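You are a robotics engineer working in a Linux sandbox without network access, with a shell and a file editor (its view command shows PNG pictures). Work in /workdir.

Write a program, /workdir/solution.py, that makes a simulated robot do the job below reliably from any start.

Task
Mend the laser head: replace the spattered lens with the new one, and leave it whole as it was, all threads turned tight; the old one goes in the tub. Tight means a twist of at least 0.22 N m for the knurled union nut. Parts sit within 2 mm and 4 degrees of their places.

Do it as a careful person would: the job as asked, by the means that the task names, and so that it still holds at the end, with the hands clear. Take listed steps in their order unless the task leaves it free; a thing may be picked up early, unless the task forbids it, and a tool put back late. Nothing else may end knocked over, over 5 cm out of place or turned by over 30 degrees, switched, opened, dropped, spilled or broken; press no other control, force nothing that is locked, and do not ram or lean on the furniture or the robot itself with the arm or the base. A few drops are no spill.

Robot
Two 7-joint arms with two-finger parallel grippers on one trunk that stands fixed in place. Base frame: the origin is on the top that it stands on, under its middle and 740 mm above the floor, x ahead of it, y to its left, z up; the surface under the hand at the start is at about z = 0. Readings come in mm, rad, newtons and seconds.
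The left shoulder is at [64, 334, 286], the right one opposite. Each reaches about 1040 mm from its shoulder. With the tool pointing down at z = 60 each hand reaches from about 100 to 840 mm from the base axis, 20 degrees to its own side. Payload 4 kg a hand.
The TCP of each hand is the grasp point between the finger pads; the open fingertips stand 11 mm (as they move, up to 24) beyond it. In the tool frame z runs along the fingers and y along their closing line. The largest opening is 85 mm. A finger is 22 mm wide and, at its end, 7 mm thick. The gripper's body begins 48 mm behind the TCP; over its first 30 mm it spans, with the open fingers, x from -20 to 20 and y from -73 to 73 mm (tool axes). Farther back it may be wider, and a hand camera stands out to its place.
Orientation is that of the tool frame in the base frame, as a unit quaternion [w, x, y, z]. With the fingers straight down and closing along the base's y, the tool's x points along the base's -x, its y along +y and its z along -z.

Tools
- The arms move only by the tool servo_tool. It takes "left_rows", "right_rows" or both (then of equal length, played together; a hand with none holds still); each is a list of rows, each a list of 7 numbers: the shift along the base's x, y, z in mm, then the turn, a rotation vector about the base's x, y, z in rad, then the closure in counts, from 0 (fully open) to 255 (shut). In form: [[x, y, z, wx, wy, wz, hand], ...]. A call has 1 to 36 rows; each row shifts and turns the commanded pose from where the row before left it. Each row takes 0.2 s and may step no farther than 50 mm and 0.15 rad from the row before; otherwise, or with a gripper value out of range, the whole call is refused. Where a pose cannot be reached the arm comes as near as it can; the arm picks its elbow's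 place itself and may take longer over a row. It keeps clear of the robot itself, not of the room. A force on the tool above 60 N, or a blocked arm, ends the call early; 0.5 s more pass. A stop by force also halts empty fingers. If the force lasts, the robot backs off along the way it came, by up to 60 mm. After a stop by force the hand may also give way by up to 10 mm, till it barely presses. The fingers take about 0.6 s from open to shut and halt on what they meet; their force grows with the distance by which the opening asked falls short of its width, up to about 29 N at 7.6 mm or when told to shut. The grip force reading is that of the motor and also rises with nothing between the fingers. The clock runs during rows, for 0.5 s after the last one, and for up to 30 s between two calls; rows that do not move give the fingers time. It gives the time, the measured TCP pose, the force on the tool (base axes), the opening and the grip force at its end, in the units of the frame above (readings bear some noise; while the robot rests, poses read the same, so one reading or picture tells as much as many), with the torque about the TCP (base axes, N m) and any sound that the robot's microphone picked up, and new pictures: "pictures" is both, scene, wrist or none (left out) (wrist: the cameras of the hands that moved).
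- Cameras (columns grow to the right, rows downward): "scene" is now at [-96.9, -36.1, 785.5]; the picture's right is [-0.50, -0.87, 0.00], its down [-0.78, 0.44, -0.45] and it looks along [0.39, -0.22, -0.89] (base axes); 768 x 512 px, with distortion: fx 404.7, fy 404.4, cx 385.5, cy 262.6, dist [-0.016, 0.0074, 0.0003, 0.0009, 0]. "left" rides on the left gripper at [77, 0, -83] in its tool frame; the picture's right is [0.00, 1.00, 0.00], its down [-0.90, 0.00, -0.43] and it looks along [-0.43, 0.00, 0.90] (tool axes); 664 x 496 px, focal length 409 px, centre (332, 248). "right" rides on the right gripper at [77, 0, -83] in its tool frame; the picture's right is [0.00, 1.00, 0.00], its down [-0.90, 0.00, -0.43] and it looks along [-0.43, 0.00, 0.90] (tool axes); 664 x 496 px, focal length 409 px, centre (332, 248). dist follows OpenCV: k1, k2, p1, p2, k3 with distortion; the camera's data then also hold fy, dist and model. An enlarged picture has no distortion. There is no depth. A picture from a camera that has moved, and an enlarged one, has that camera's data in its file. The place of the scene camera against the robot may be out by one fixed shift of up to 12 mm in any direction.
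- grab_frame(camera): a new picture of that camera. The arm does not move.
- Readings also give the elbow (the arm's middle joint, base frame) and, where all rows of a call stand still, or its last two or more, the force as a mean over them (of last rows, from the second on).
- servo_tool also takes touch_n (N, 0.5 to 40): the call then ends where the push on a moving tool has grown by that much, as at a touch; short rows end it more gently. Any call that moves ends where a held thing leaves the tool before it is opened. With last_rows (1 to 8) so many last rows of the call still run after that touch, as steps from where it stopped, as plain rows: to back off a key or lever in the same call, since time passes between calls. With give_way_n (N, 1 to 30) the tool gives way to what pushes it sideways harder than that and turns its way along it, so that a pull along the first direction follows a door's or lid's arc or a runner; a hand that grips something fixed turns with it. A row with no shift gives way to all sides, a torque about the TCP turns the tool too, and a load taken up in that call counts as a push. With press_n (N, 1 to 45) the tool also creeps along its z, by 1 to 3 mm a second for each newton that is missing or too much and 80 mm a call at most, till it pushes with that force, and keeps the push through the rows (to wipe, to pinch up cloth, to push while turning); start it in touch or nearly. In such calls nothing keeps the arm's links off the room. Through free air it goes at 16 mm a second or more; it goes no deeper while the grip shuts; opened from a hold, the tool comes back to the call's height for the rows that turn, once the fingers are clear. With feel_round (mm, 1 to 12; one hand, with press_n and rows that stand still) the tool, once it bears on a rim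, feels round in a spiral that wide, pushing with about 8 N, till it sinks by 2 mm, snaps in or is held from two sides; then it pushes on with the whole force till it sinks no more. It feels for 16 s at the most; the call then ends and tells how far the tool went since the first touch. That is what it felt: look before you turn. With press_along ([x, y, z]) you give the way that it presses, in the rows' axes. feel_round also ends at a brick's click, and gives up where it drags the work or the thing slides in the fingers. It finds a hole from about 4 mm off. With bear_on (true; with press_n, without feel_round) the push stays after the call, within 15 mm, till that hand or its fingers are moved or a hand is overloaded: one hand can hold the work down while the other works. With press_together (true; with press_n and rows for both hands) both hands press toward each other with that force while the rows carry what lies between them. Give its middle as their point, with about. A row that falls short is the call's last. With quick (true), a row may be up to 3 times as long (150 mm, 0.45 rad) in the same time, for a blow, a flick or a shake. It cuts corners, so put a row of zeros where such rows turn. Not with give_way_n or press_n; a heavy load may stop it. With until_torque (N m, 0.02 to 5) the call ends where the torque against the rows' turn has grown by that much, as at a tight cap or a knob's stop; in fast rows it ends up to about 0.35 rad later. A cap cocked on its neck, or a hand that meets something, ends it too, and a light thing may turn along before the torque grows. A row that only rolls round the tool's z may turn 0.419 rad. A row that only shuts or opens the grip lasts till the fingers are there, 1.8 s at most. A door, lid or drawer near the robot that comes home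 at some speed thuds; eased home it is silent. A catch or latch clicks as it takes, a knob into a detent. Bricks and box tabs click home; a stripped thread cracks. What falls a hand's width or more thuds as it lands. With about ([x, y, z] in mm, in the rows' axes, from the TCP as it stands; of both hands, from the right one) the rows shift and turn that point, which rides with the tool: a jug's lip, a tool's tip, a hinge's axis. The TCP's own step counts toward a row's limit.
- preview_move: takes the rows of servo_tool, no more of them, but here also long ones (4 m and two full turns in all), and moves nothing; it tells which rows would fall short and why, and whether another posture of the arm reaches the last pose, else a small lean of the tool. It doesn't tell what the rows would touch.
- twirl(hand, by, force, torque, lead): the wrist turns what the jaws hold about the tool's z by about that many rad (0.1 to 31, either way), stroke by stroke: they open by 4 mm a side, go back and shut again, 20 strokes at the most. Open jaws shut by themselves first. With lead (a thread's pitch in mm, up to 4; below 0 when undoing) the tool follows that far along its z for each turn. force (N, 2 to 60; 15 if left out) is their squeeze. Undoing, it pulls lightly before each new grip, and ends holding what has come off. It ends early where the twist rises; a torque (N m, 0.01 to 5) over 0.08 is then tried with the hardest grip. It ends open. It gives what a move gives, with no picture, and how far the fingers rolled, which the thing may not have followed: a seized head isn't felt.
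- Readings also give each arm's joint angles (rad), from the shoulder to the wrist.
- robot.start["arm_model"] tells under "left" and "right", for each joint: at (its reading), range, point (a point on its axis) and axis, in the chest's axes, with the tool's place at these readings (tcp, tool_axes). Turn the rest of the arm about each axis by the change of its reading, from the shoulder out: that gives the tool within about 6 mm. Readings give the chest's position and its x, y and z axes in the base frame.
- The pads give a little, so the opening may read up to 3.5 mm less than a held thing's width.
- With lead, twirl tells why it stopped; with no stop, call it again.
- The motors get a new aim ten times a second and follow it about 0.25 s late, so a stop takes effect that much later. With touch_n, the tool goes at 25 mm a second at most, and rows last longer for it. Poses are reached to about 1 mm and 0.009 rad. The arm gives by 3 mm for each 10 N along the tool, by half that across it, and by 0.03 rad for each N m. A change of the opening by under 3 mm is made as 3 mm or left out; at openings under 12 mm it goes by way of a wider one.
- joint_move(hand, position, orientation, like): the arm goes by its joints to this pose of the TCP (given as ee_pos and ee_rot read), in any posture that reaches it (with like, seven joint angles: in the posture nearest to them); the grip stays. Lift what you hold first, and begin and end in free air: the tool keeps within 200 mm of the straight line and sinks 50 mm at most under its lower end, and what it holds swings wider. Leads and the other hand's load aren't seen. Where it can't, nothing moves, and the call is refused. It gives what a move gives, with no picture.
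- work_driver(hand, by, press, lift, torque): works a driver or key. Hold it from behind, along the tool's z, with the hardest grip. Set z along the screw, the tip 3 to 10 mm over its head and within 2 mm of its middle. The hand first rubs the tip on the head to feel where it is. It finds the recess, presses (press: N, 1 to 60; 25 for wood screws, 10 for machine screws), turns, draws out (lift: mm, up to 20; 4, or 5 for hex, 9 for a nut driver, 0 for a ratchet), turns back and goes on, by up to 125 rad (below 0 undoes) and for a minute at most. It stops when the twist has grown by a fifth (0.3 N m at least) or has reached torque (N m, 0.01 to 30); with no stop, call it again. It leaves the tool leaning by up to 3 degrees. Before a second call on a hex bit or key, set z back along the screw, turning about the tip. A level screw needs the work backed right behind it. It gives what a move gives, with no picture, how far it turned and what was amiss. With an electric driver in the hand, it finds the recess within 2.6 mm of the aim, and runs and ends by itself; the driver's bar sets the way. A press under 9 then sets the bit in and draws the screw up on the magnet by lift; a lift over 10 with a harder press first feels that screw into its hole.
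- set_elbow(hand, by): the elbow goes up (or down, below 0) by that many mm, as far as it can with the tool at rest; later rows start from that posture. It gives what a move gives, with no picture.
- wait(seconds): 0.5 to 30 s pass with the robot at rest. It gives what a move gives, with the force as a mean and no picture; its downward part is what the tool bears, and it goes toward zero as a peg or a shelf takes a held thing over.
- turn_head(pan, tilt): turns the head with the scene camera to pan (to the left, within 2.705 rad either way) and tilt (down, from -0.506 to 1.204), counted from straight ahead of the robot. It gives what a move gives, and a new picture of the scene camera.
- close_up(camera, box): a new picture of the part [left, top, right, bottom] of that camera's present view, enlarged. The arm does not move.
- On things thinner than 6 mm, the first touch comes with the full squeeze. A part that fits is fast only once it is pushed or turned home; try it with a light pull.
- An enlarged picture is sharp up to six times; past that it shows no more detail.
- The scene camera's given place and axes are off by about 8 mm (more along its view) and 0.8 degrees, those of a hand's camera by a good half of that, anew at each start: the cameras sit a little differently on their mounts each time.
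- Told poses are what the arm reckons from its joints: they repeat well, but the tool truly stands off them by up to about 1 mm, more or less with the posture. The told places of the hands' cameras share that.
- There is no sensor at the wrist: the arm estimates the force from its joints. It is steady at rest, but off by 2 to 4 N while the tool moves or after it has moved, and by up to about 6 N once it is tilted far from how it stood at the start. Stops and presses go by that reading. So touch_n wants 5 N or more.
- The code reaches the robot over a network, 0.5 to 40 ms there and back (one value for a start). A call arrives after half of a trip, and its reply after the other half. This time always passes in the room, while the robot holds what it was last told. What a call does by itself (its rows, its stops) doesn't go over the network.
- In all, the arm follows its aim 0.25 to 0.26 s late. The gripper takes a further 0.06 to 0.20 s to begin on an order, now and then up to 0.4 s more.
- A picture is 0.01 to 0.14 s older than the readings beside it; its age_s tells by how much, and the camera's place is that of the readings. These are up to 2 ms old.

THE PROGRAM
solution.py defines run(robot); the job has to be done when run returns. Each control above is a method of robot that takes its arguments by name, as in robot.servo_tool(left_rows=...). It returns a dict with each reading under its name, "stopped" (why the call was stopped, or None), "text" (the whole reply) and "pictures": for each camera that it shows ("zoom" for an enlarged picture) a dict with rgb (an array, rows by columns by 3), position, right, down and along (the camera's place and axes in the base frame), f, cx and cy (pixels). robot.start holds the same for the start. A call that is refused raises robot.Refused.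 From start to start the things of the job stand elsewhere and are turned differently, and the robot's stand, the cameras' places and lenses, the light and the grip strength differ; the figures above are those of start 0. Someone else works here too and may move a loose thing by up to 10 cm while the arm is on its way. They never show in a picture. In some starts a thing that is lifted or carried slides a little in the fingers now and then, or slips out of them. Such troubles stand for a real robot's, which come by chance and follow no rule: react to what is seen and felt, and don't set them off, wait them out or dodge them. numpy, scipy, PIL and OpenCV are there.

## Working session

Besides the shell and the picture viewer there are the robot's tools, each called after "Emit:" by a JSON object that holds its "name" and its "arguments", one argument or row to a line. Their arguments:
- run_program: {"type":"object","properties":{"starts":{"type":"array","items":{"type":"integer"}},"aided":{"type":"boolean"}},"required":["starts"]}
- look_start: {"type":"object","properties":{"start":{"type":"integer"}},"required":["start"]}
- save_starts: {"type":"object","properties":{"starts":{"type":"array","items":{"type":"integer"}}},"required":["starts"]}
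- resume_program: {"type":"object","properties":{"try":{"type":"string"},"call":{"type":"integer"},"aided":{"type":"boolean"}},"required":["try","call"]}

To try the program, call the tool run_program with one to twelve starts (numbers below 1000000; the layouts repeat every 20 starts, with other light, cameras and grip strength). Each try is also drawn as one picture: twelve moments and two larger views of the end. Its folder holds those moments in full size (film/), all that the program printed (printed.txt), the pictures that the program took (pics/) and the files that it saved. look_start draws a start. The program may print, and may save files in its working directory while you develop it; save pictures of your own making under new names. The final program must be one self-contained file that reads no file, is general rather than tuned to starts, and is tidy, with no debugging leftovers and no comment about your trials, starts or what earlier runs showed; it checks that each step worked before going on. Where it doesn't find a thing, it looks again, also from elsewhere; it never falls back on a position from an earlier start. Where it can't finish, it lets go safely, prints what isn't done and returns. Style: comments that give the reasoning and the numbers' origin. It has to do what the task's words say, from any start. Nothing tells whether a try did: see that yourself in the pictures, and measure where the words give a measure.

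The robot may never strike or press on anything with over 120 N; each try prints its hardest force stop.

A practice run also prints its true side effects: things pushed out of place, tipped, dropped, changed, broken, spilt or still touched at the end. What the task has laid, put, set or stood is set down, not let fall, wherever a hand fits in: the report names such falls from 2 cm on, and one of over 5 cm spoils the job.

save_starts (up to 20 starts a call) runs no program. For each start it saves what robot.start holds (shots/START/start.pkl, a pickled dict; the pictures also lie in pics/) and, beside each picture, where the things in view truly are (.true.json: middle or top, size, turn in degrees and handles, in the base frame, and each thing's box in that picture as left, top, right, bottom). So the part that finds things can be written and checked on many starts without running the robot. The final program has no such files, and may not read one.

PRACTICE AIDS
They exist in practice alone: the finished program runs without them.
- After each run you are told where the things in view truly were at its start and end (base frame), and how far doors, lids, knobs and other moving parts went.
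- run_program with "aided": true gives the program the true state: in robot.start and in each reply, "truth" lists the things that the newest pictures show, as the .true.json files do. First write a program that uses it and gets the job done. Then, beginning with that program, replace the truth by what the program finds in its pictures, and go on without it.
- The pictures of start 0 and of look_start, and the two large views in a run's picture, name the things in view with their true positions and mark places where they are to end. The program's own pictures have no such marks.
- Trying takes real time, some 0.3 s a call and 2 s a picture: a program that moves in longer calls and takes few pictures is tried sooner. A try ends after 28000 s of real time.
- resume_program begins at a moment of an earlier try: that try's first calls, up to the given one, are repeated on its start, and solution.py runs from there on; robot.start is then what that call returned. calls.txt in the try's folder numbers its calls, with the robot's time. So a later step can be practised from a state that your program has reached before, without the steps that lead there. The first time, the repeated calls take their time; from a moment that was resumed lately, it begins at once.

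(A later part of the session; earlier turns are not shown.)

```bash
cd /workdir; cat src/e_room.py src/d_arm.py
```

```text
# ---------------------------------------------------------------- the bench

CELL = 2.0
CORNER = np.array([-100.0, -650.0])    # the map covers all that the arms reach in front of the robot
GRID = np.stack(np.meshgrid(CORNER[0] + CELL * np.arange(450), CORNER[1] + CELL * np.arange(650), indexing="ij"), -1)
FROM_MAST = np.linalg.norm(GRID, axis=-1)
FROM_ARM = np.hypot(GRID[..., 0] - SHOULDER[0], abs(GRID[..., 1]) - SHOULDER[1])

# Half length, half width and height of the head's plate, body, side plates and hose fittings.
HEAD_BOXES = [(50, 65, 11), (32, 32, 90), (20, 46, 46), (47, 18, 40)]
LEDGE = np.array([[-110, -27, 98], [71, 27, 125]])    # corners of the plate that overhangs the mast's foot
TUB_HALF, TUB_RIM, TUB_FLOOR = np.array([52.5, 47.5]), 32.0, 4.0


def cells(points):
    index = np.rint((np.asarray(points)[..., :2] - CORNER) / CELL).astype(int)
    return tuple(np.moveaxis(np.clip(index, 0, np.array(GRID.shape[:2]) - 1), -1, 0))


def disc(radius):
    return cv2.getStructuringElement(cv2.MORPH_ELLIPSE, (2 * round(radius / CELL) + 1,) * 2)


def distance_to(mask):
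    return CELL * cv2.distanceTransform((~mask).astype(np.uint8), cv2.DIST_L2, 5)


def in_box(points, middle, heading, half):
    local = (points - middle[:2]) @ turn(heading * UP)[:2, :2]
    return (abs(local) <= half).all(axis=-1)


def from_above(view, stuff, z):
    """The picture's colour map laid out on the bench's grid, at this height."""
    pixels = view.project(np.dstack([GRID, np.full(GRID.shape[:2], z)]))
    return (view.sample(view.like(stuff), pixels) > 0.5) & view.shows(pixels)


def find_tub(view, near=None):
    """The tub's middle and heading, from its red rim; None unless the picture shows the whole of it."""
    red = cv2.morphologyEx(from_above(view, "red", TUB_RIM).astype(np.uint8), cv2.MORPH_CLOSE, disc(4))
    found = []
    for outline in cv2.findContours(red, cv2.RETR_EXTERNAL, cv2.CHAIN_APPROX_SIMPLE)[0]:
        middle, size, degrees = cv2.minAreaRect((CORNER + CELL * outline[:, 0, ::-1]).astype(np.float32))
        # The near wall's outside shows too, and adds up to 20 mm on the camera's side.
        if 85 < min(size) and max(size) < 128 and cv2.contourArea(outline) * CELL ** 2 > 0.5 * size[0] * size[1]:
            found.append((np.array(middle), np.radians(degrees) + (np.pi / 2 if size[1] > size[0] else 0)))
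    near = view.eye if near is None else near
    return min(found, key=lambda tub: norm(tub[0] - near[:2]), default=None)


class Bench:
    """What stands where: bare top, head, tub, leaflet and loose parts, as heights on a grid."""

    def __init__(self, views, head):
        self.head = head
        self.bare = np.any([from_above(view, "bench", 0.0) for view in views], axis=0)
        self.bare = cv2.morphologyEx(self.bare.astype(np.uint8), cv2.MORPH_CLOSE, disc(3)) > 0    # scratches
        self.tub = None
        # The robot's mast, its foot, and the arms' bases under their shoulders stand on the bench too.
        robot = np.select([FROM_MAST < 25, FROM_MAST < 42, FROM_MAST < 50, FROM_ARM < 70], [270.0, 120.0, 35.0, 270.0])
        self.fixed = np.max([self.leaflet(), self.head_heights(), robot], axis=0)

    def may_bear(self, place, height):
        """Whether a place lies within the bench's edges, with nothing fixed there above this height."""
        return -60 < place[0] < 780 and abs(place[1]) < 640 and self.fixed[cells(place)] < height

    def head_heights(self):
        near = np.linalg.norm(GRID - self.head[:2], axis=-1) < 85
        heading = min(np.radians(np.arange(0, 180, 2)),
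                      key=lambda h: self.bare[near][in_box(GRID[near], self.head, h, HEAD_BOXES[0][:2])].sum())
        neck = 102 * (np.linalg.norm(GRID - self.head[:2], axis=-1) < 23)
        return np.max([neck] + [box[2] * in_box(GRID, self.head, heading, box[:2]) for box in HEAD_BOXES], axis=0)

    def leaflet(self):
        """The leaflet leans back from its foot, 265 mm up in 150; its foot is the longest straight end of the green."""
        large = cv2.morphologyEx((~self.bare).astype(np.uint8), cv2.MORPH_OPEN, disc(70)) > 0
        offset = GRID - self.head[:2]
        border = offset[large & (distance_to(self.bare) <= CELL) & (np.linalg.norm(offset, axis=-1) < 450)]
        lines = []
        for heading in np.radians(np.arange(-50, 51)):
            back = np.array([np.cos(heading), np.sin(heading)])
            votes, depths = np.histogram(border @ back, np.arange(60, 360, 2))
            votes = np.convolve(votes, [1, 1, 1], "same")
            lines.append((votes.max(), depths[votes.argmax()], heading))
        votes, depth, heading = max(lines)
        dbg("leaflet", votes, depth, np.degrees(heading))  #D
        if votes * CELL < 100:
            return 270.0 * large
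        behind = offset @ [np.cos(heading), np.sin(heading)] - depth
        return np.clip(10 + behind * 265 / 150, 0, 270) * ~self.bare

    def heights(self, parts):
        top = self.fixed.astype(np.float32)
        if self.tub:
            walls = in_box(GRID, *self.tub, TUB_HALF) & ~in_box(GRID, *self.tub, TUB_HALF - 5)
            top = np.maximum(top, TUB_RIM * walls + TUB_FLOOR * (in_box(GRID, *self.tub, TUB_HALF) & ~walls))
        for part in parts:
            points = part.shape.points(part.pose, CELL)
            np.maximum.at(top, cells(points), points[:, 2])
        return top.astype(np.float32)


class Room:
    """Tells how far a hand keeps from all that stands on the bench."""

    def __init__(self, heights):
        self.heights = heights
        self.layers = []
        for margin in (2, 4, 6, 10, 14, 20):
            grown = cv2.dilate(heights, disc(margin))
            self.layers.append((margin, grown + np.where(grown > 12, margin, 1.0)))

    def clearance(self, points):
        index, from_ledge = cells(points), np.maximum(LEDGE[0] - points, points - LEDGE[1]).max(axis=1).min()
        return max([margin for margin, top in self.layers
                    if margin <= from_ledge and (points[:, 2] >= top[index]).all()], default=0)


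# ---------------------------------------------------------------- the arms

SHOULDER = np.array([64.0, 334.0, 286.0])    # the left one
UPPER_ARM, FOREARM, HAND = 420.8, 314.3, 309.5    # from the arm's model
FINGERS_DOWN = np.diag([1.0, -1.0, -1.0])    # the camera's side of the tool toward the base's x
WINDING = 2.4       # the wrist turns this far either way before the elbow has to sink for it
TURN_STEP = 0.14    # a row may turn by 0.15


def tool_axes(heading, along=-UP):
    """The tool with its camera's side toward this heading, then leant so that the fingers point along."""
    return turn(swing(-UP, along)) @ turn(heading * UP) @ FINGERS_DOWN


def heading_of(axes):
    side = turn(swing(axes[:, 2], -UP)) @ axes[:, 0]
    return np.arctan2(side[1], side[0])


def swivelled(place, axes, centre, by):
    """The tool's pose turned about the upright through this point."""
    return centre + turn(by * UP) @ (place - centre), turn(by * UP) @ axes


def fingertip(gap):
    """How far the tips stand beyond the TCP: they swing on 57 mm links, from 11 mm (open) to 24 mm (shut)."""
    return 11 + 57.15 * (np.sqrt(1 - (gap / 114.3 - 0.1) ** 2) - 0.765)


def finger_hulls(gap):
    """Corners, in the tool's axes, of the pads, the fingers' backs, the links and the palm, with a little to spare."""
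    y, z = gap / 2, fingertip(gap)
    outlines = ([(11.5, y, z), (11.5, y + 8, z), (11.5, y, z - 39), (11.5, y + 8, z - 39)],
                [(8, y + 6, z - 8), (8, y + 13, z - 14), (14, y + 20, z - 42), (14, y + 3, z - 42)],
                [(18, y + 4, z - 42), (18, y + 16, z - 42), (20, y + 1, -70), (20, y + 33, z - 56), (20, y + 33, -70)],
                [(22, 0, -47), (22, 25, -47), (22, 0, -70), (22, 25, -70)])
    return [np.array([(sx * a, sy * b, c) for a, b, c in outline for sx in (-1, 1)])
            for outline in outlines for sy in (-1, 1)]


def hand_points(gap):
    """Points all over the hand, in the tool's axes: fingers, palm, wrist and camera."""
    points = [(hull[:, None] + t * (hull[None] - hull[:, None])).reshape(-1, 3)
              for hull in finger_hulls(gap) for t in (0.25, 0.5)]
    back = np.r_[48, 78:330:24]
    radii = np.interp(back, [48, 78, 110, 150, 220, 320], [20, 42, 48, 50, 60, 70])
    points += [radius * RING - z * UP for radius, z in zip(radii, back)]
    points += [radius * RING + [82, 0, z] for radius, z in ((0, -61), (20, -66), (32, -85), (32, -105))]
    return np.unique(np.vstack(points).round(), axis=0)


class Arm:
    def __init__(self, robot, side):
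        self.robot, self.side = robot, side
        self.sign = 1 if side == "left" else -1
        self.shoulder = SHOULDER * [1, self.sign, 1]
        self.note(robot.start)
        self.aim, self.closure = (self.place, self.axes), 0
        self.rested = self.joints    # its posture when it was first taken aside
        picture = robot.start["pictures"][side]
        self.camera = self.axes.T @ (picture["position"] - self.place), self.axes.T @ camera_axes(picture)
        self.green = bench_colour(picture)
        self.head = None    # the head's axis as this arm finds it, once its camera is calibrated
        self.load = None    # the part in its fingers,
        self.grip = None    # and that part's pose in the tool's axes

    def note(self, reply):
        def read(name):
            return np.array(reply[f"{self.side}_{name}"], float)
        self.place, self.axes = read("ee_pos"), Rotation.from_quat(read("ee_rot")[[1, 2, 3, 0]]).as_matrix()
        self.force, self.torque, self.gap = read("ft_force"), read("ft_torque"), float(read("finger_gap"))
        self.elbow, self.joints = read("elbow"), read("joint angles")

    @property
    def twist(self):
        """The torque on the tool about the head's axis, in N m."""
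        return (self.torque + np.cross(self.place - self.head, self.force) / 1000)[2]

    @property
    def holds_squarely(self):
        """Whether the fingers point down the load's axis, from its top."""
        return angle_between(self.grip.axis, -UP) < 0.12

    # Reach and the wrist's winding

    def to_wrist(self, place, axes):
        return place - HAND * axes[:, 2] - self.shoulder

    def reaches(self, place, axes):
        """The elbow folds to 230 mm and stretches to 735 mm; this keeps some way from both, and from the mast."""
        wrist = self.to_wrist(place, axes)
        return 243 < norm(wrist) < 710 and (wrist[0] > 0 or self.sign * wrist[1] > -180)

    def bearing(self, place, axes):
        return np.arctan2(*self.to_wrist(place, axes)[1::-1])

    def winding(self, place, axes):
        """How far the wrist is turned from its middle, where the camera is on the side away from the shoulder."""
        return wrap(heading_of(axes) - self.bearing(place, axes))

    def elbow_points(self, place, axes):
        """Where the elbow's underside may be. It stays up, unless a leant tool winds the last joint near its end."""
        wrist = self.to_wrist(place, axes)
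        across, far = unit(np.cross(UP, wrist)), norm(wrist)
        rise = np.arccos((far ** 2 + UPPER_ARM ** 2 - FOREARM ** 2) / (2 * far * UPPER_ARM))
        elbow = UPPER_ARM * turn(-rise * across) @ unit(wrist)
        hinge = unit(np.cross(wrist - elbow, axes[:, 2]))
        last_joint = angle_between(hinge if np.dot(hinge, across) < -0.5 else -hinge, axes[:, 1])
        swings = np.linspace(0, 1.7, 6) * np.sign(self.winding(place, axes)) if last_joint > WINDING + 0.2 else [0]
        return np.vstack([self.shoulder + turn(by * unit(wrist)) @ elbow + 55 * RING - 40 * UP for by in swings])

    def wound(self, place, winding, along=-UP):
        """The tool's axes with the wrist turned so far and the fingers pointing this way."""
        return tool_axes(self.bearing(place, tool_axes(0.0, along)) + winding, along)

    def raise_elbow(self):
        """Leant moves can leave the elbow out to the side, where it meets the mast and hems the wrist in."""
        aside = np.dot(self.elbow - self.shoulder, unit(np.cross(UP, self.to_wrist(self.place, self.axes))))
        dbg("elbow", self.side, aside, self.elbow) if abs(aside) > 60 else None  #D
        if abs(aside) > 120:
            with suppress(self.robot.Refused):
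                self.note(self.robot.set_elbow(hand=self.side, by=300))
                dbg("   raised", self.elbow, self.place - self.aim[0])  #D

    # Moves

    def path(self, stops, step=45.0, turn_step=TURN_STEP):
        """Poses, one for each row, through these stops; the wrist never winds over its ends."""
        place, axes = self.aim
        wrist_turn = -self.sign * self.joints[6]
        winding = wrist_turn + wrap(self.winding(place, axes) - wrist_turn)
        poses = []
        for to, to_axes in stops:
            bearing_change = wrap(self.bearing(to, to_axes) - self.bearing(place, axes))
            twist = wrap(heading_of(to_axes) - heading_of(axes))
            if abs(twist) > 0.05:
                twist = self.winding(to, to_axes) - winding + bearing_change
            lean, to_lean = swing(-UP, axes[:, 2]), swing(-UP, to_axes[:, 2])
            count = int(max(norm(to - place) / step, (abs(twist) + norm(to_lean - lean)) / turn_step)) + 1
            for t in np.arange(1, count + 1) / count:
                poses.append((place + t * (to - place), turn(lean + t * (to_lean - lean))
                              @ turn((heading_of(axes) + t * twist) * UP) @ FINGERS_DOWN))
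            place, axes, winding = to, to_axes, winding + twist - bearing_change
        return poses

    def rows(self, poses):
        """The robot takes each shift to the nearest 0.1 mm; with the places rounded, nothing is lost over the rows."""
        return [[*(b[0].round(1) - a[0].round(1)).tolist(), *turn_of(b[1] @ a[1].T).tolist(), self.closure]
                for a, b in zip([self.aim] + poses, poses)]

    def can_follow(self, stops):
        rows = self.rows(self.path(stops, 150.0, 0.7))
        return "every row is in reach" in self.robot.preview_move(**{self.side + "_rows": rows})["text"]

    def follow(self, poses, **stop_at):
        """Play these poses. Tells whether the touch or torque asked for ended it; other stops are setbacks."""
        far = norm(poses[-1][0] - self.aim[0]) > 30
        for first in range(0, len(poses), 36):
            batch = poses[first:first + 36]
            reply = self.robot.servo_tool(**{self.side + "_rows": self.rows(batch)}, **stop_at)
            self.note(reply)
            self.aim = batch[-1]
            short = norm(self.place - self.aim[0]) > 8 or norm(turn_of(self.axes @ self.aim[1].T)) > 0.15
            if reply["stopped"] or short:
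                self.aim = self.place, self.axes
            if self.load and (self.gap < self.load.width - 6 or "left the tool" in (reply["stopped"] or "")):
                part, self.load = self.load, None
                part.pose = self.grip.carried_by(self.place, self.axes)
                raise Slip(part)
            if reply["stopped"] and stop_at:
                return True
            if reply["stopped"] or short:
                raise Setback(f"the {self.side} arm did not get where it should")
        # After a stop, the arm's own aim and the one kept here differ a little; moves through the air take that out.
        if far and not stop_at:
            place, axes = self.aim
            self.aim = place + 0.3 * (self.place - place), turn(0.3 * turn_of(self.axes @ axes.T)) @ axes
        return False

    def go(self, place, axes=None, step=45.0, **stop_at):
        return self.follow(self.path([(place, self.aim[1] if axes is None else axes)], step), **stop_at)

    def go_by_joints(self, place, axes):
        """The way out of a posture that no straight move leaves; it swings wide, so it is kept for that."""
        self.note(self.robot.joint_move(hand=self.side, position=place.tolist(), like=self.rested.tolist(),
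                                        orientation=Rotation.from_matrix(axes).as_quat()[[3, 0, 1, 2]].tolist()))
        self.aim = self.place, self.axes

    def wind(self, winding):
        self.roll(winding - self.winding(*self.aim))

    def advance(self, by, step=45.0, **stop_at):
        """Move along the fingers."""
        return self.go(self.aim[0] + by * self.aim[1][:, 2], step=step, **stop_at)

    def roll(self, by, rise=0.0, **stop_at):
        """Turn about the tool's own axis, counterclockwise from behind the hand.

        The rows are no longer than other turns: in faster ones the elbow swings out to help the wrist.
        """
        (place, axes), count = self.aim, int(abs(by) / TURN_STEP) + 1
        return self.follow([(place - t * rise * axes[:, 2], axes @ turn(-t * by * UP))
                            for t in np.arange(1, count + 1) / count], **stop_at)

    def swivel(self, by):
        """Turn about the head's axis, counterclockwise from above."""
        count = int(abs(by) / 0.05) + 1
        self.follow([swivelled(*self.aim, self.head, t * by) for t in np.arange(1, count + 1) / count])

    def open_to(self, gap):
        self.closure = int(np.clip(round(255 * (1 - gap / 85)), 0, 255))
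        self.follow([self.aim])

    # Pictures

    def view(self, picture):
        hidden = [self.place + hull @ self.axes.T for hull in finger_hulls(self.gap)]
        return View(picture, self.place + self.axes @ self.camera[0], self.axes @ self.camera[1], self.green, hidden)

    def look(self):
        picture = self.robot.grab_frame(camera=self.side)["pictures"][self.side]
        self.green = bench_colour(picture)
        return dbg_view(self, self.view(picture), picture)  #D
        return self.view(picture)

    def look_at(self, point, radius):
        """An enlarged picture of all within this radius of a point."""
        picture = self.robot.start["pictures"][self.side]
        whole, size = self.view(picture), np.array(picture["rgb"].shape[1::-1])
        half = np.minimum(radius * whole.scale(point) * size / size[1], size / 2)
        middle = np.clip(whole.project(point), half, size - half)
        box = [int(v) for v in (*(middle - half), *(middle + half))]
        picture = self.robot.close_up(camera=self.side, box=box)["pictures"]["zoom"]
        return dbg_view(self, self.view(picture), picture)  #D
        return self.view(picture)
```

```bash
cd /workdir; cat src/a_head.py src/c_find.py
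```

```text
"""Mend the laser head: nut off, nozzle off, spattered lens into the tub, new lens in, nozzle on, nut tight.

Lengths are in mm, angles in rad, forces in N, and places in the base frame, unless said otherwise.
"""
from collections import namedtuple
from contextlib import suppress
from itertools import product

import cv2
import numpy as np
from scipy.optimize import least_squares
from scipy.spatial.transform import Rotation

UP = np.array([0.0, 0.0, 1.0])
AROUND = np.radians(np.arange(0, 360, 15))    # the headings that a search tries
RING = np.c_[np.cos(AROUND), np.sin(AROUND), 0 * AROUND]


class Setback(Exception):
    """One attempt went wrong; the step can be tried again."""


class Slip(Setback):
    """The part in the fingers has left them."""

    def __init__(self, part):
        super().__init__(f"the {part.name} slipped out of the fingers")
        self.part = part


class Trouble(Exception):
    """A step could not be done, though it was tried again."""


# ---------------------------------------------------------------- geometry

def turn(vector):
    return Rotation.from_rotvec(vector).as_matrix()


def turn_of(matrix):
    return Rotation.from_matrix(matrix).as_rotvec()


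def unit(v):
    v = np.asarray(v, float)
    return v / np.maximum(np.linalg.norm(v, axis=-1, keepdims=True), 1e-12)


def norm(v):
    return float(np.linalg.norm(v))


def wrap(angle):
    return (angle + np.pi) % (2 * np.pi) - np.pi


def at(place, z):
    return np.array([place[0], place[1], z], float)


def angle_between(a, b):
    return float(np.arctan2(norm(np.cross(a, b)), np.dot(a, b)))


def swing(a, b):
    """The shortest turn that takes direction a to direction b, as a rotation vector."""
    about = np.cross(a, b)
    if norm(about) < 1e-9:
        about = np.cross(a, [0.6, 0.8, 0.0] if abs(a[2]) > 0.5 else UP)
    return unit(about) * angle_between(a, b)


class Pose(namedtuple("Pose", "foot axis")):
    """Where a round part is: the middle of its underside, and the direction from there to its top."""

    @property
    def axes(self):
        return turn(swing(UP, self.axis))

    @property
    def tilt(self):
        return angle_between(self.axis, UP)

    def point(self, height):
        return self.foot + height * self.axis

    def lifted(self, by):
        return Pose(self.foot + by * UP, self.axis)

    def changed(self, step):
        """Shifted by step[:3] and leant by step[3:]."""
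        return Pose(self.foot + step[:3], unit(self.axes @ [step[3], step[4], 1.0]))

    def seen_from(self, origin, axes):
        return Pose(axes.T @ (self.foot - origin), axes.T @ self.axis)

    def carried_by(self, origin, axes):
        return Pose(origin + axes @ self.foot, axes @ self.axis)


def coverage(view, shape, pose, screens=()):
    """How well the picture's colours fill the shape and end with it: their overlap over their union."""
    middle = pose.point((shape.height + shape.z0.min()) / 2)
    size = (np.hypot(shape.radius, (shape.height - shape.z0.min()) / 2) + 4) * view.scale(middle)
    steps = np.linspace(-size, size, 28)
    pixels = view.project(middle) + np.stack(np.meshgrid(steps, steps), axis=-1).reshape(-1, 2)
    reach, face = meet(view, shape, pose, pixels)
    seen = view.shows(pixels)
    for other in screens:
        seen &= meet(view, *other, pixels)[0] >= np.minimum(reach, norm(middle - view.eye))
    stuff = shape.stuff[face]
    both = either = hidden = 0.0
    for name in set(shape.stuff) & {"blue", "copper", "brass", "dark", "window"}:
        wanted, found = stuff == name, view.sample(view.like(name), pixels)[:, 0]
        both += found[seen & wanted].sum()
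        either += (seen & wanted).sum() + found[seen & (face < 0)].sum() / 2
        hidden += (~seen & wanted).sum()
    return both / max(either, hidden / 2, 1)


def spots(view, stuff, radius, level):
    """The middles, in pixels, of patches of this stuff with about this radius, the plainest first."""
    middle = view.on_level(np.array(view.clear.shape[::-1]) / 2, level)
    size = np.clip(radius * view.scale(middle), 1.5, min(view.clear.shape) / 2)
    shrink = min(1.0, 6 / size)
    patch = cv2.resize(view.like(stuff) * view.clear, None, fx=shrink, fy=shrink, interpolation=cv2.INTER_AREA)
    patch = cv2.morphologyEx(patch, cv2.MORPH_CLOSE, cv2.getStructuringElement(cv2.MORPH_ELLIPSE, (9, 9)))    # rings
    patch = cv2.GaussianBlur(patch, (0, 0), 0.7 * size * shrink) - cv2.GaussianBlur(patch, (0, 0), 1.6 * size * shrink)
    rows, columns = np.nonzero((patch == cv2.dilate(patch, np.ones((7, 7)))) & (patch > 0.06))
    order = np.argsort(-patch[rows, columns])[:12]
    return (np.c_[columns, rows][order] + 0.5) / shrink - 0.5


Sighting = namedtuple("Sighting", "sure pose")


def best_sighting(sightings):
    return max(sightings, key=lambda found: found.sure, default=Sighting(0.0, None))


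def crossing(eyes, points):
    """Where sightings of one point best agree: each is some seven times surer across its ray than along it."""
    weights = [np.eye(3) - 0.98 * np.outer(ray, ray) for ray in unit(np.subtract(points, eyes))]
    return np.linalg.solve(sum(weights), sum(weight @ point for weight, point in zip(weights, points)))


class Part:
    """A loose round part: how it looks, how it is gripped, and where it was last seen."""

    outline = None
    seat = None      # height of its underside on the whole head
    colour = None    # the stuff by which it is picked out,
    patch = None     # and the height and radius of that stuff on it
    width = None     # the opening that the fingers read on it
    tip = None       # height of the fingertips over its underside, in a square grip
    waist = None     # height of the pads' middle in a leant grip
    lean = 0.8       # the most that the fingers can lean on it as it stands, with the camera clear of the bench
    sag = 0.0        # how far its axis points down when it lies on its side
    propped = 0.8    # its tilt, roughly, when it leans on something

    def __init__(self, name):
        self.name, self.shape = name, Shape(self.outline)
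        # This far behind any grip on it, the fingertips are clear of it.
        self.depth = max(self.shape.height - self.tip, np.hypot(self.shape.radius, self.shape.height / 2) + 5) + 12
        self.pose = None
        self.seated = False    # whether it sits right on the head

    @property
    def middle(self):
        return self.pose.point(self.shape.height / 2)

    def lying(self, heading):
        """Its axis when it lies on its side with its top toward this heading."""
        return unit([np.cos(heading), np.sin(heading), -np.tan(self.sag)])

    def grasp(self, pose, axes):
        """The TCP's place for gripping it at this pose with the tool turned so."""
        along = -np.dot(axes[:, 2], pose.axis)
        # The pads meet its axis 5 mm behind their tips. Their corners must stay off the end that it may stand on.
        height, spare = self.waist, 4 + 5 * abs(along) + 9 * np.sqrt(max(1 - along ** 2, 0))
        if along > 0.99:
            height = self.tip + 5
        elif abs(along) > 0.4:
            height = max(height, spare) if along > 0 else min(height, self.shape.height - spare)
        return pose.point(height) - (fingertip(self.width) - 5) * axes[:, 2]

    def fit_to(self, view, guess, reach, screens):
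        return fit(view, self.shape, guess, FREE, reach, screens)

    def judge(self, view, guess, reach, screens=()):
        """Fit it near the guess; gives the pose and how well edges and colours bear that out, 0 to 1."""
        pose, agree = self.fit_to(view, guess, reach, screens)
        sure = min(agree, coverage(view, self.shape, pose, screens))
        dbg("judge", self.name, guess.foot, "->", pose.foot, "tilt", np.degrees(pose.tilt), agree, sure)  #D
        return Sighting(sure, pose)

    def sightings(self, view, level, possible, screens):
        """Its poses, resting at about this height, that the picture suggests at pixels where that is possible."""
        propped = [np.sin(self.propped), 0, np.cos(self.propped)]
        axes = [UP, *map(self.lying, AROUND), *(turn(heading * UP) @ propped for heading in AROUND[::2])]
        heights = [level + self.shape.resting(np.zeros(3), axis).point(self.patch[0])[2] for axis in axes]
        for pixel in filter(possible, spots(view, self.colour, self.patch[1], heights[0])):
            guesses = [Pose(view.on_level(pixel, z) - self.patch[0] * axis, axis) for z, axis in zip(heights, axes)]
            fill = [coverage(view, self.shape, guess, screens) for guess in guesses]
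            tried = 8 if view.scale(guesses[0].foot) > 2.5 else 2    # only a near view tells the ways of lying apart
            for k in {0, *np.argsort(fill)[-tried:]}:
                if fill[k] > max(0.25, 0.5 * max(fill)):
                    yield self.judge(view, guesses[k], 8.0, screens)

    def alike(self, a, b, shift, lean=np.pi):
        """Whether two of its poses differ by less than this, leaving aside which end is which."""
        middles = [pose.point(self.shape.height / 2) for pose in (a, b)]
        return norm(middles[0] - middles[1]) < shift and abs(np.dot(a.axis, b.axis)) >= np.cos(lean)


class Lens(Part):
    outline, seat, colour, patch = LENS_OUTLINE, 99.0, "blue", (8, 18)
    width, tip, waist, lean = 35.4, 5.5, 7.5, 0.6

    def __init__(self, name, clean):
        super().__init__(name)
        self.clean = clean

    def fit_to(self, view, guess, reach, screens):
        """Its two faces differ only in how deep the glass lies. That shows from near by, unless at a glancing angle."""
        pose, agree = super().fit_to(view, guess, reach, screens)
        facing = np.dot(pose.axis, unit(view.eye - pose.point(self.waist)))
        if self.clean and agree > 0.4 and view.scale(pose.foot) > 3 and abs(facing) > 0.5:
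            flipped, better = super().fit_to(view, Pose(pose.point(self.shape.height), -pose.axis), 2.5, screens)
            if better > agree + 0.05:    # the right way round, 0.1 to 0.2 more of its edges agree
                pose, agree = flipped, better
        return pose, agree if self.has_its_glass(view, pose) else 0.0

    def has_its_glass(self, view, pose):
        """The new lens's glass is bluish and the spattered one's brown; where none shows, it may be either."""
        pixels = view.project(pose.point(5.5) + np.mgrid[-9:10:2, -9:10:2, 0:1].reshape(3, -1).T @ pose.axes.T)
        pixels = pixels[(self.shape.stuff[meet(view, self.shape, pose, pixels)[1]] == "glass") & view.shows(pixels)]
        if len(pixels) < 12:
            return True
        red, _, blue = np.median(view.sample(view.rgb, pixels)[:, 0], axis=0) * USUAL_GREEN / view.bench
        return (blue > 0.85 * red) == self.clean


class Nozzle(Part):
    outline, seat, colour, patch = NOZZLE_OUTLINE, 108.0, "copper", (66, 10)
    width, tip, waist = 22.0, 26.0, 37.0
    sag = 0.17    # from its collar down to its cone
    propped = 1.1


class Nut(Part):
    outline, seat, colour, patch = NUT_OUTLINE, 96.0, "dark", (17.5, 26.7)
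    # The square grip is shallow, so that the nozzle's tip stays clear of the palm as the nut goes over it.
    width, tip, waist = 53.5, 24.0, 17.5

    def fit_to(self, view, guess, reach, screens):
        """Its outline is the same end for end, but only its top is evenly lit from the rim inward."""
        pose, agree = super().fit_to(view, guess, reach, screens)
        facing = np.dot(pose.axis, unit(view.eye - pose.point(self.waist)))
        end = pose.point(self.shape.height * (facing > 0))
        inner, rim = (view.project(end + radius * RING @ pose.axes.T) for radius in (18.5, 24.3))
        seen = view.shows(inner) & view.shows(rim)
        if agree > 0.2 and abs(facing) > 0.3 and seen.sum() > 5:
            inner, rim = (view.sample(view.rgb, pixels[seen]).sum(axis=-1) + 1 for pixels in (inner, rim))
            even = abs(np.median(inner / rim) - 1) < 0.25    # the top gives 0.9 to 1.1, the mouth mostly under 0.6
            if even != (facing > 0):
                flipped, better = super().fit_to(view, Pose(pose.point(self.shape.height), -pose.axis), 4.0, screens)
                if better > agree or not even:
                    return flipped, better
        return pose, agree
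```

```bash
cd /workdir; ls; cat dev/br.sh dev/hook.sh dev/x12.py dev/x13.py dev/dbg.py dev/ed.py; ls -d tries/045* 2>/dev/null | head -20
```

```text
dev
out.txt
pics
runs
shots
solution.py
src
start0
#!/bin/bash
# brief log
for d in /workdir/runs/$1*; do echo "== $d"; grep -v "judge\| pic \|elbow\|raised\|the force on the tool changed\|ROUGH\|best left 2.8\|in hand\|spare" $d/out.txt | awk '/preview/{n++; if(n>2) next} !/preview/{if(n>2) print "   (",n,"previews)"; n=0} {print}' | cut -c1-${2:-150}; done
#!/bin/bash
cd /workdir; (cat src/[a-z]_*.py dev/dbg.py; sed "s|^SCEN = .*|SCEN = $2|" dev/$1.py) > solution.py
SCEN = None
def _run(robot):
    job = restore(robot, *SCEN)
    for a in job.arms:
        a.rested = np.array([0.9, 0.3, 0, 1.3, 0, 1.5, 0]) * [a.sign, 1, a.sign, 1, a.sign, 1, a.sign]
    try:
        job.work()
    except Exception as why:
        dbg("TROUBLE", why, traceback.format_exc())
    job.wind_up()
SCEN = None
_follow = Arm.follow; _D = dict(rng=None, left=SCEN[1], due=None, load=None)
def follow(self, poses, **stop_at):
    if _D['rng'] is None: _D['rng'] = np.random.default_rng(int(abs(self.robot.start['left_ee_pos'][0]) * 10) + SCEN[0])
    rng = _D['rng']
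    if self.load is not _D['load']:
        _D['load'] = self.load
        _D['due'] = rng.uniform(20, 380) if self.load and _D['left'] and rng.random() < SCEN[2] else None
    if self.load and _D['due'] is not None and len(poses) > 2 and not stop_at:
        d = np.cumsum([norm(b[0] - a[0]) for a, b in zip([self.aim] + poses, poses)])
        k = int(np.searchsorted(d, _D['due']))
        if k < min(len(poses), 34):
            _D['due'] = None; _D['left'] -= 1; part = self.load; poses = poses[:k + 3]
            rows = self.rows(poses)
            for r in rows[max(k - 1, 0):]: r[6] = int(255 * (1 - (part.width + 10) / 85))
            self.load = _D['load'] = None
            self.note(self.robot.servo_tool(**{self.side + '_rows': rows})); self.aim = self.place, self.axes
            part.pose = self.grip.carried_by(self.place, self.axes); self.closure = rows[-1][6]
            self.robot.wait(seconds=2)
            t = [t for t in self.robot.grab_frame(camera='scene')['truth'] if t['name'] == _N.get(part.name, part.name)]
            dbg('ROUND dropped', part.name, 'at', part.pose.foot, '->', *([np.array(t[0]['centre']), t[0]['tilt']] if t else []))
            raise Slip(part)
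        _D['due'] -= d[-1]
    return _follow(self, poses, **stop_at)
Arm.follow = follow
import pickle, time, traceback, builtins, sys
np.set_printoptions(suppress=True, precision=2, linewidth=250)
_out = open('out.txt', 'w'); _S = dict(t=0, truth=[], n=0, calls=0, job=None, T={})
def dbg(*a):
    builtins.print('%6.1f #%d' % (_S['t'], _S['calls']), *[round(float(x), 2) if isinstance(x, (float, np.floating)) else x for x in a], file=_out, flush=True)
_N = {'nozzle': 'welding nozzle', 'union nut': 'knurled union nut'}
def dbg_truth(tag, part, best):
    sure, pose = best
    if pose is None: return dbg(tag.upper(), part.name, 'none')
    t = [t for t in _S['truth'] if t['name'] == _N.get(part.name, part.name)]
    c = pose.point(part.shape.height / 2)
    dbg(tag.upper(), part.name, 'c', c, 'tilt', np.degrees(pose.tilt), 'sure', sure, *(['ERR', (c - t[0]['centre']).round(1), 'true tilt', t[0]['tilt']] if t else []))
def dbg_view(arm, view, picture):
    j = _S['job']; f = sys._getframe(2).f_code.co_name
    pic = dict(picture); pic['rgb'] = cv2.imencode('.jpg', picture['rgb'], [cv2.IMWRITE_JPEG_QUALITY, 97, cv2.IMWRITE_JPEG_SAMPLING_FACTOR, cv2.IMWRITE_JPEG_SAMPLING_FACTOR_444])[1]
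    e = dict(pic=pic, tag=f, eye=view.eye, axes=view.axes, green=arm.green, place=arm.place, R=arm.axes, gap=arm.gap, truth=_S['truth'], side=arm.side, load=arm.load and arm.load.name, grip=arm.grip and tuple(arm.grip), poses={p.name: p.pose and tuple(p.pose) for p in j.parts}, head=arm.head, t=_S['t'])
    with open('log.pkl', 'ab') as o: pickle.dump(e, o)
    dbg('pic', _S['n'], f); _S['n'] += 1
    return view
def dbg_job(job): _S['job'] = job
class _Proxy:
    def __init__(s, robot): s._r = robot; s.start = robot.start; s.Refused = robot.Refused
    def __getattr__(s, name):
        f = getattr(s._r, name)
        def call(**kw):
            r = f(**kw); _S['calls'] += 1
            _S['t'] = r.get('time_s', _S['t'])
            if r.get('truth') is not None:
                _S['truth'] = r['truth']
                for t in r['truth']:
                    c = np.array(t.get('centre', t.get('top'))); o = _S['T'].get(t['name']); j = _S['job']
                    held = j and j.arm.load and _N.get(j.arm.load.name, j.arm.load.name) == t['name']
                    if o is not None and not held and o[1] is False and norm(c - o[0]) > 7: dbg('MOVED', t['name'], o[0], c, t.get('tilt'), 'hand', j.arm.place)
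                    _S['T'][t['name']] = (c, bool(held))
            if name == 'servo_tool':
                sd = 'left' if 'left_rows' in kw else 'right'; _S['q'] = (sd, np.array(r[sd + '_joint angles']), np.array(r[sd + '_elbow']))
                if _S.get('verbose') or ('short' in r['text'] and not r['stopped']): dbg('   q', *_S['q'], r[sd + '_ee_pos'], len(kw[sd + '_rows']), [l[:200] for l in r['text'].split('\n') if 'short' in l])
            if r['stopped']: dbg('   stopped:', r['stopped'][:140])
            if name == 'preview_move' and 'every row' not in r['text']: dbg('   preview:', r['text'][:140])
            if name == 'servo_tool':
                for l in r['text'].split('\n'):
                    if any(w in l for w in ('sound', 'thud', 'click', 'crack', 'heard')): dbg('   ', l[:150])
            return r
        return call
def dbg_robot(robot): return _Proxy(robot)
_run = run
def run(robot):
    try: _run(robot)
    except Exception:
        dbg('CRASH', traceback.format_exc()); raise
_step = Job.step
def step(self):
    st = dict(call=_S['calls'], arms=[dict(camera=a.camera, head=a.head, green=a.green, aim=a.aim, closure=a.closure, load=a.load and a.load.name, grip=a.grip and tuple(a.grip)) for a in self.arms],
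              arm=self.arms.index(self.arm), parts={p.name: (p.pose and tuple(p.pose), p.seated) for p in self.parts}, stack=[p.name for p in self.stack], tight=self.tight, laid=self.laid,
              doubted=[p.name for p in self.doubted], bench=dict(head=self.bench.head, bare=np.packbits(self.bench.bare), tub=self.bench.tub))
    with open('state.pkl', 'ab') as o: pickle.dump(st, o)
    return _step(self)
Job.step = step
def restore(robot, run, call):
    with open('/workdir/runs/%s/state.pkl' % run, 'rb') as f:
        while True:
            st = pickle.load(f)
            if st['call'] == call: break
    robot = dbg_robot(robot); s = dict(robot.start); s['pictures'] = {c: robot.grab_frame(camera=c)['pictures'][c] for c in ('left', 'right')}; robot.start = s
    job = Job(robot); dbg_job(job); P = {p.name: p for p in job.parts}
    for a, d in zip(job.arms, st['arms']):
        a.camera, a.head, a.green, a.aim, a.closure, a.load, a.grip = d['camera'], d['head'], d['green'], d['aim'], d['closure'], P.get(d['load']), d['grip'] and Pose(*d['grip'])
    job.arm = job.arms[st['arm']]
    for n, (pose, seated) in st['parts'].items(): P[n].pose, P[n].seated = pose and Pose(*pose), seated
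    job.stack, job.doubted, job.tight, job.laid = [P[n] for n in st['stack']], [P[n] for n in st['doubted']], st['tight'], st['laid']
    b = job.bench = Bench.__new__(Bench); b.head, b.tub = st['bench']['head'], st['bench']['tub']
    bare = np.unpackbits(st['bench']['bare'])[:GRID[..., 0].size].reshape(GRID.shape[:2]) > 0
    global from_above
    keep = from_above; from_above = lambda *a: bare; tub = b.tub; b.__init__([0], b.head); b.tub = tub; from_above = keep
    job.prepare = lambda: None
    return job
def sub(path, old, new):
    path='/workdir/src/'+path
    s=open(path).read(); assert s.count(old)==1,(path,old,s.count(old)); open(path,'w').write(s.replace(old,new))
```

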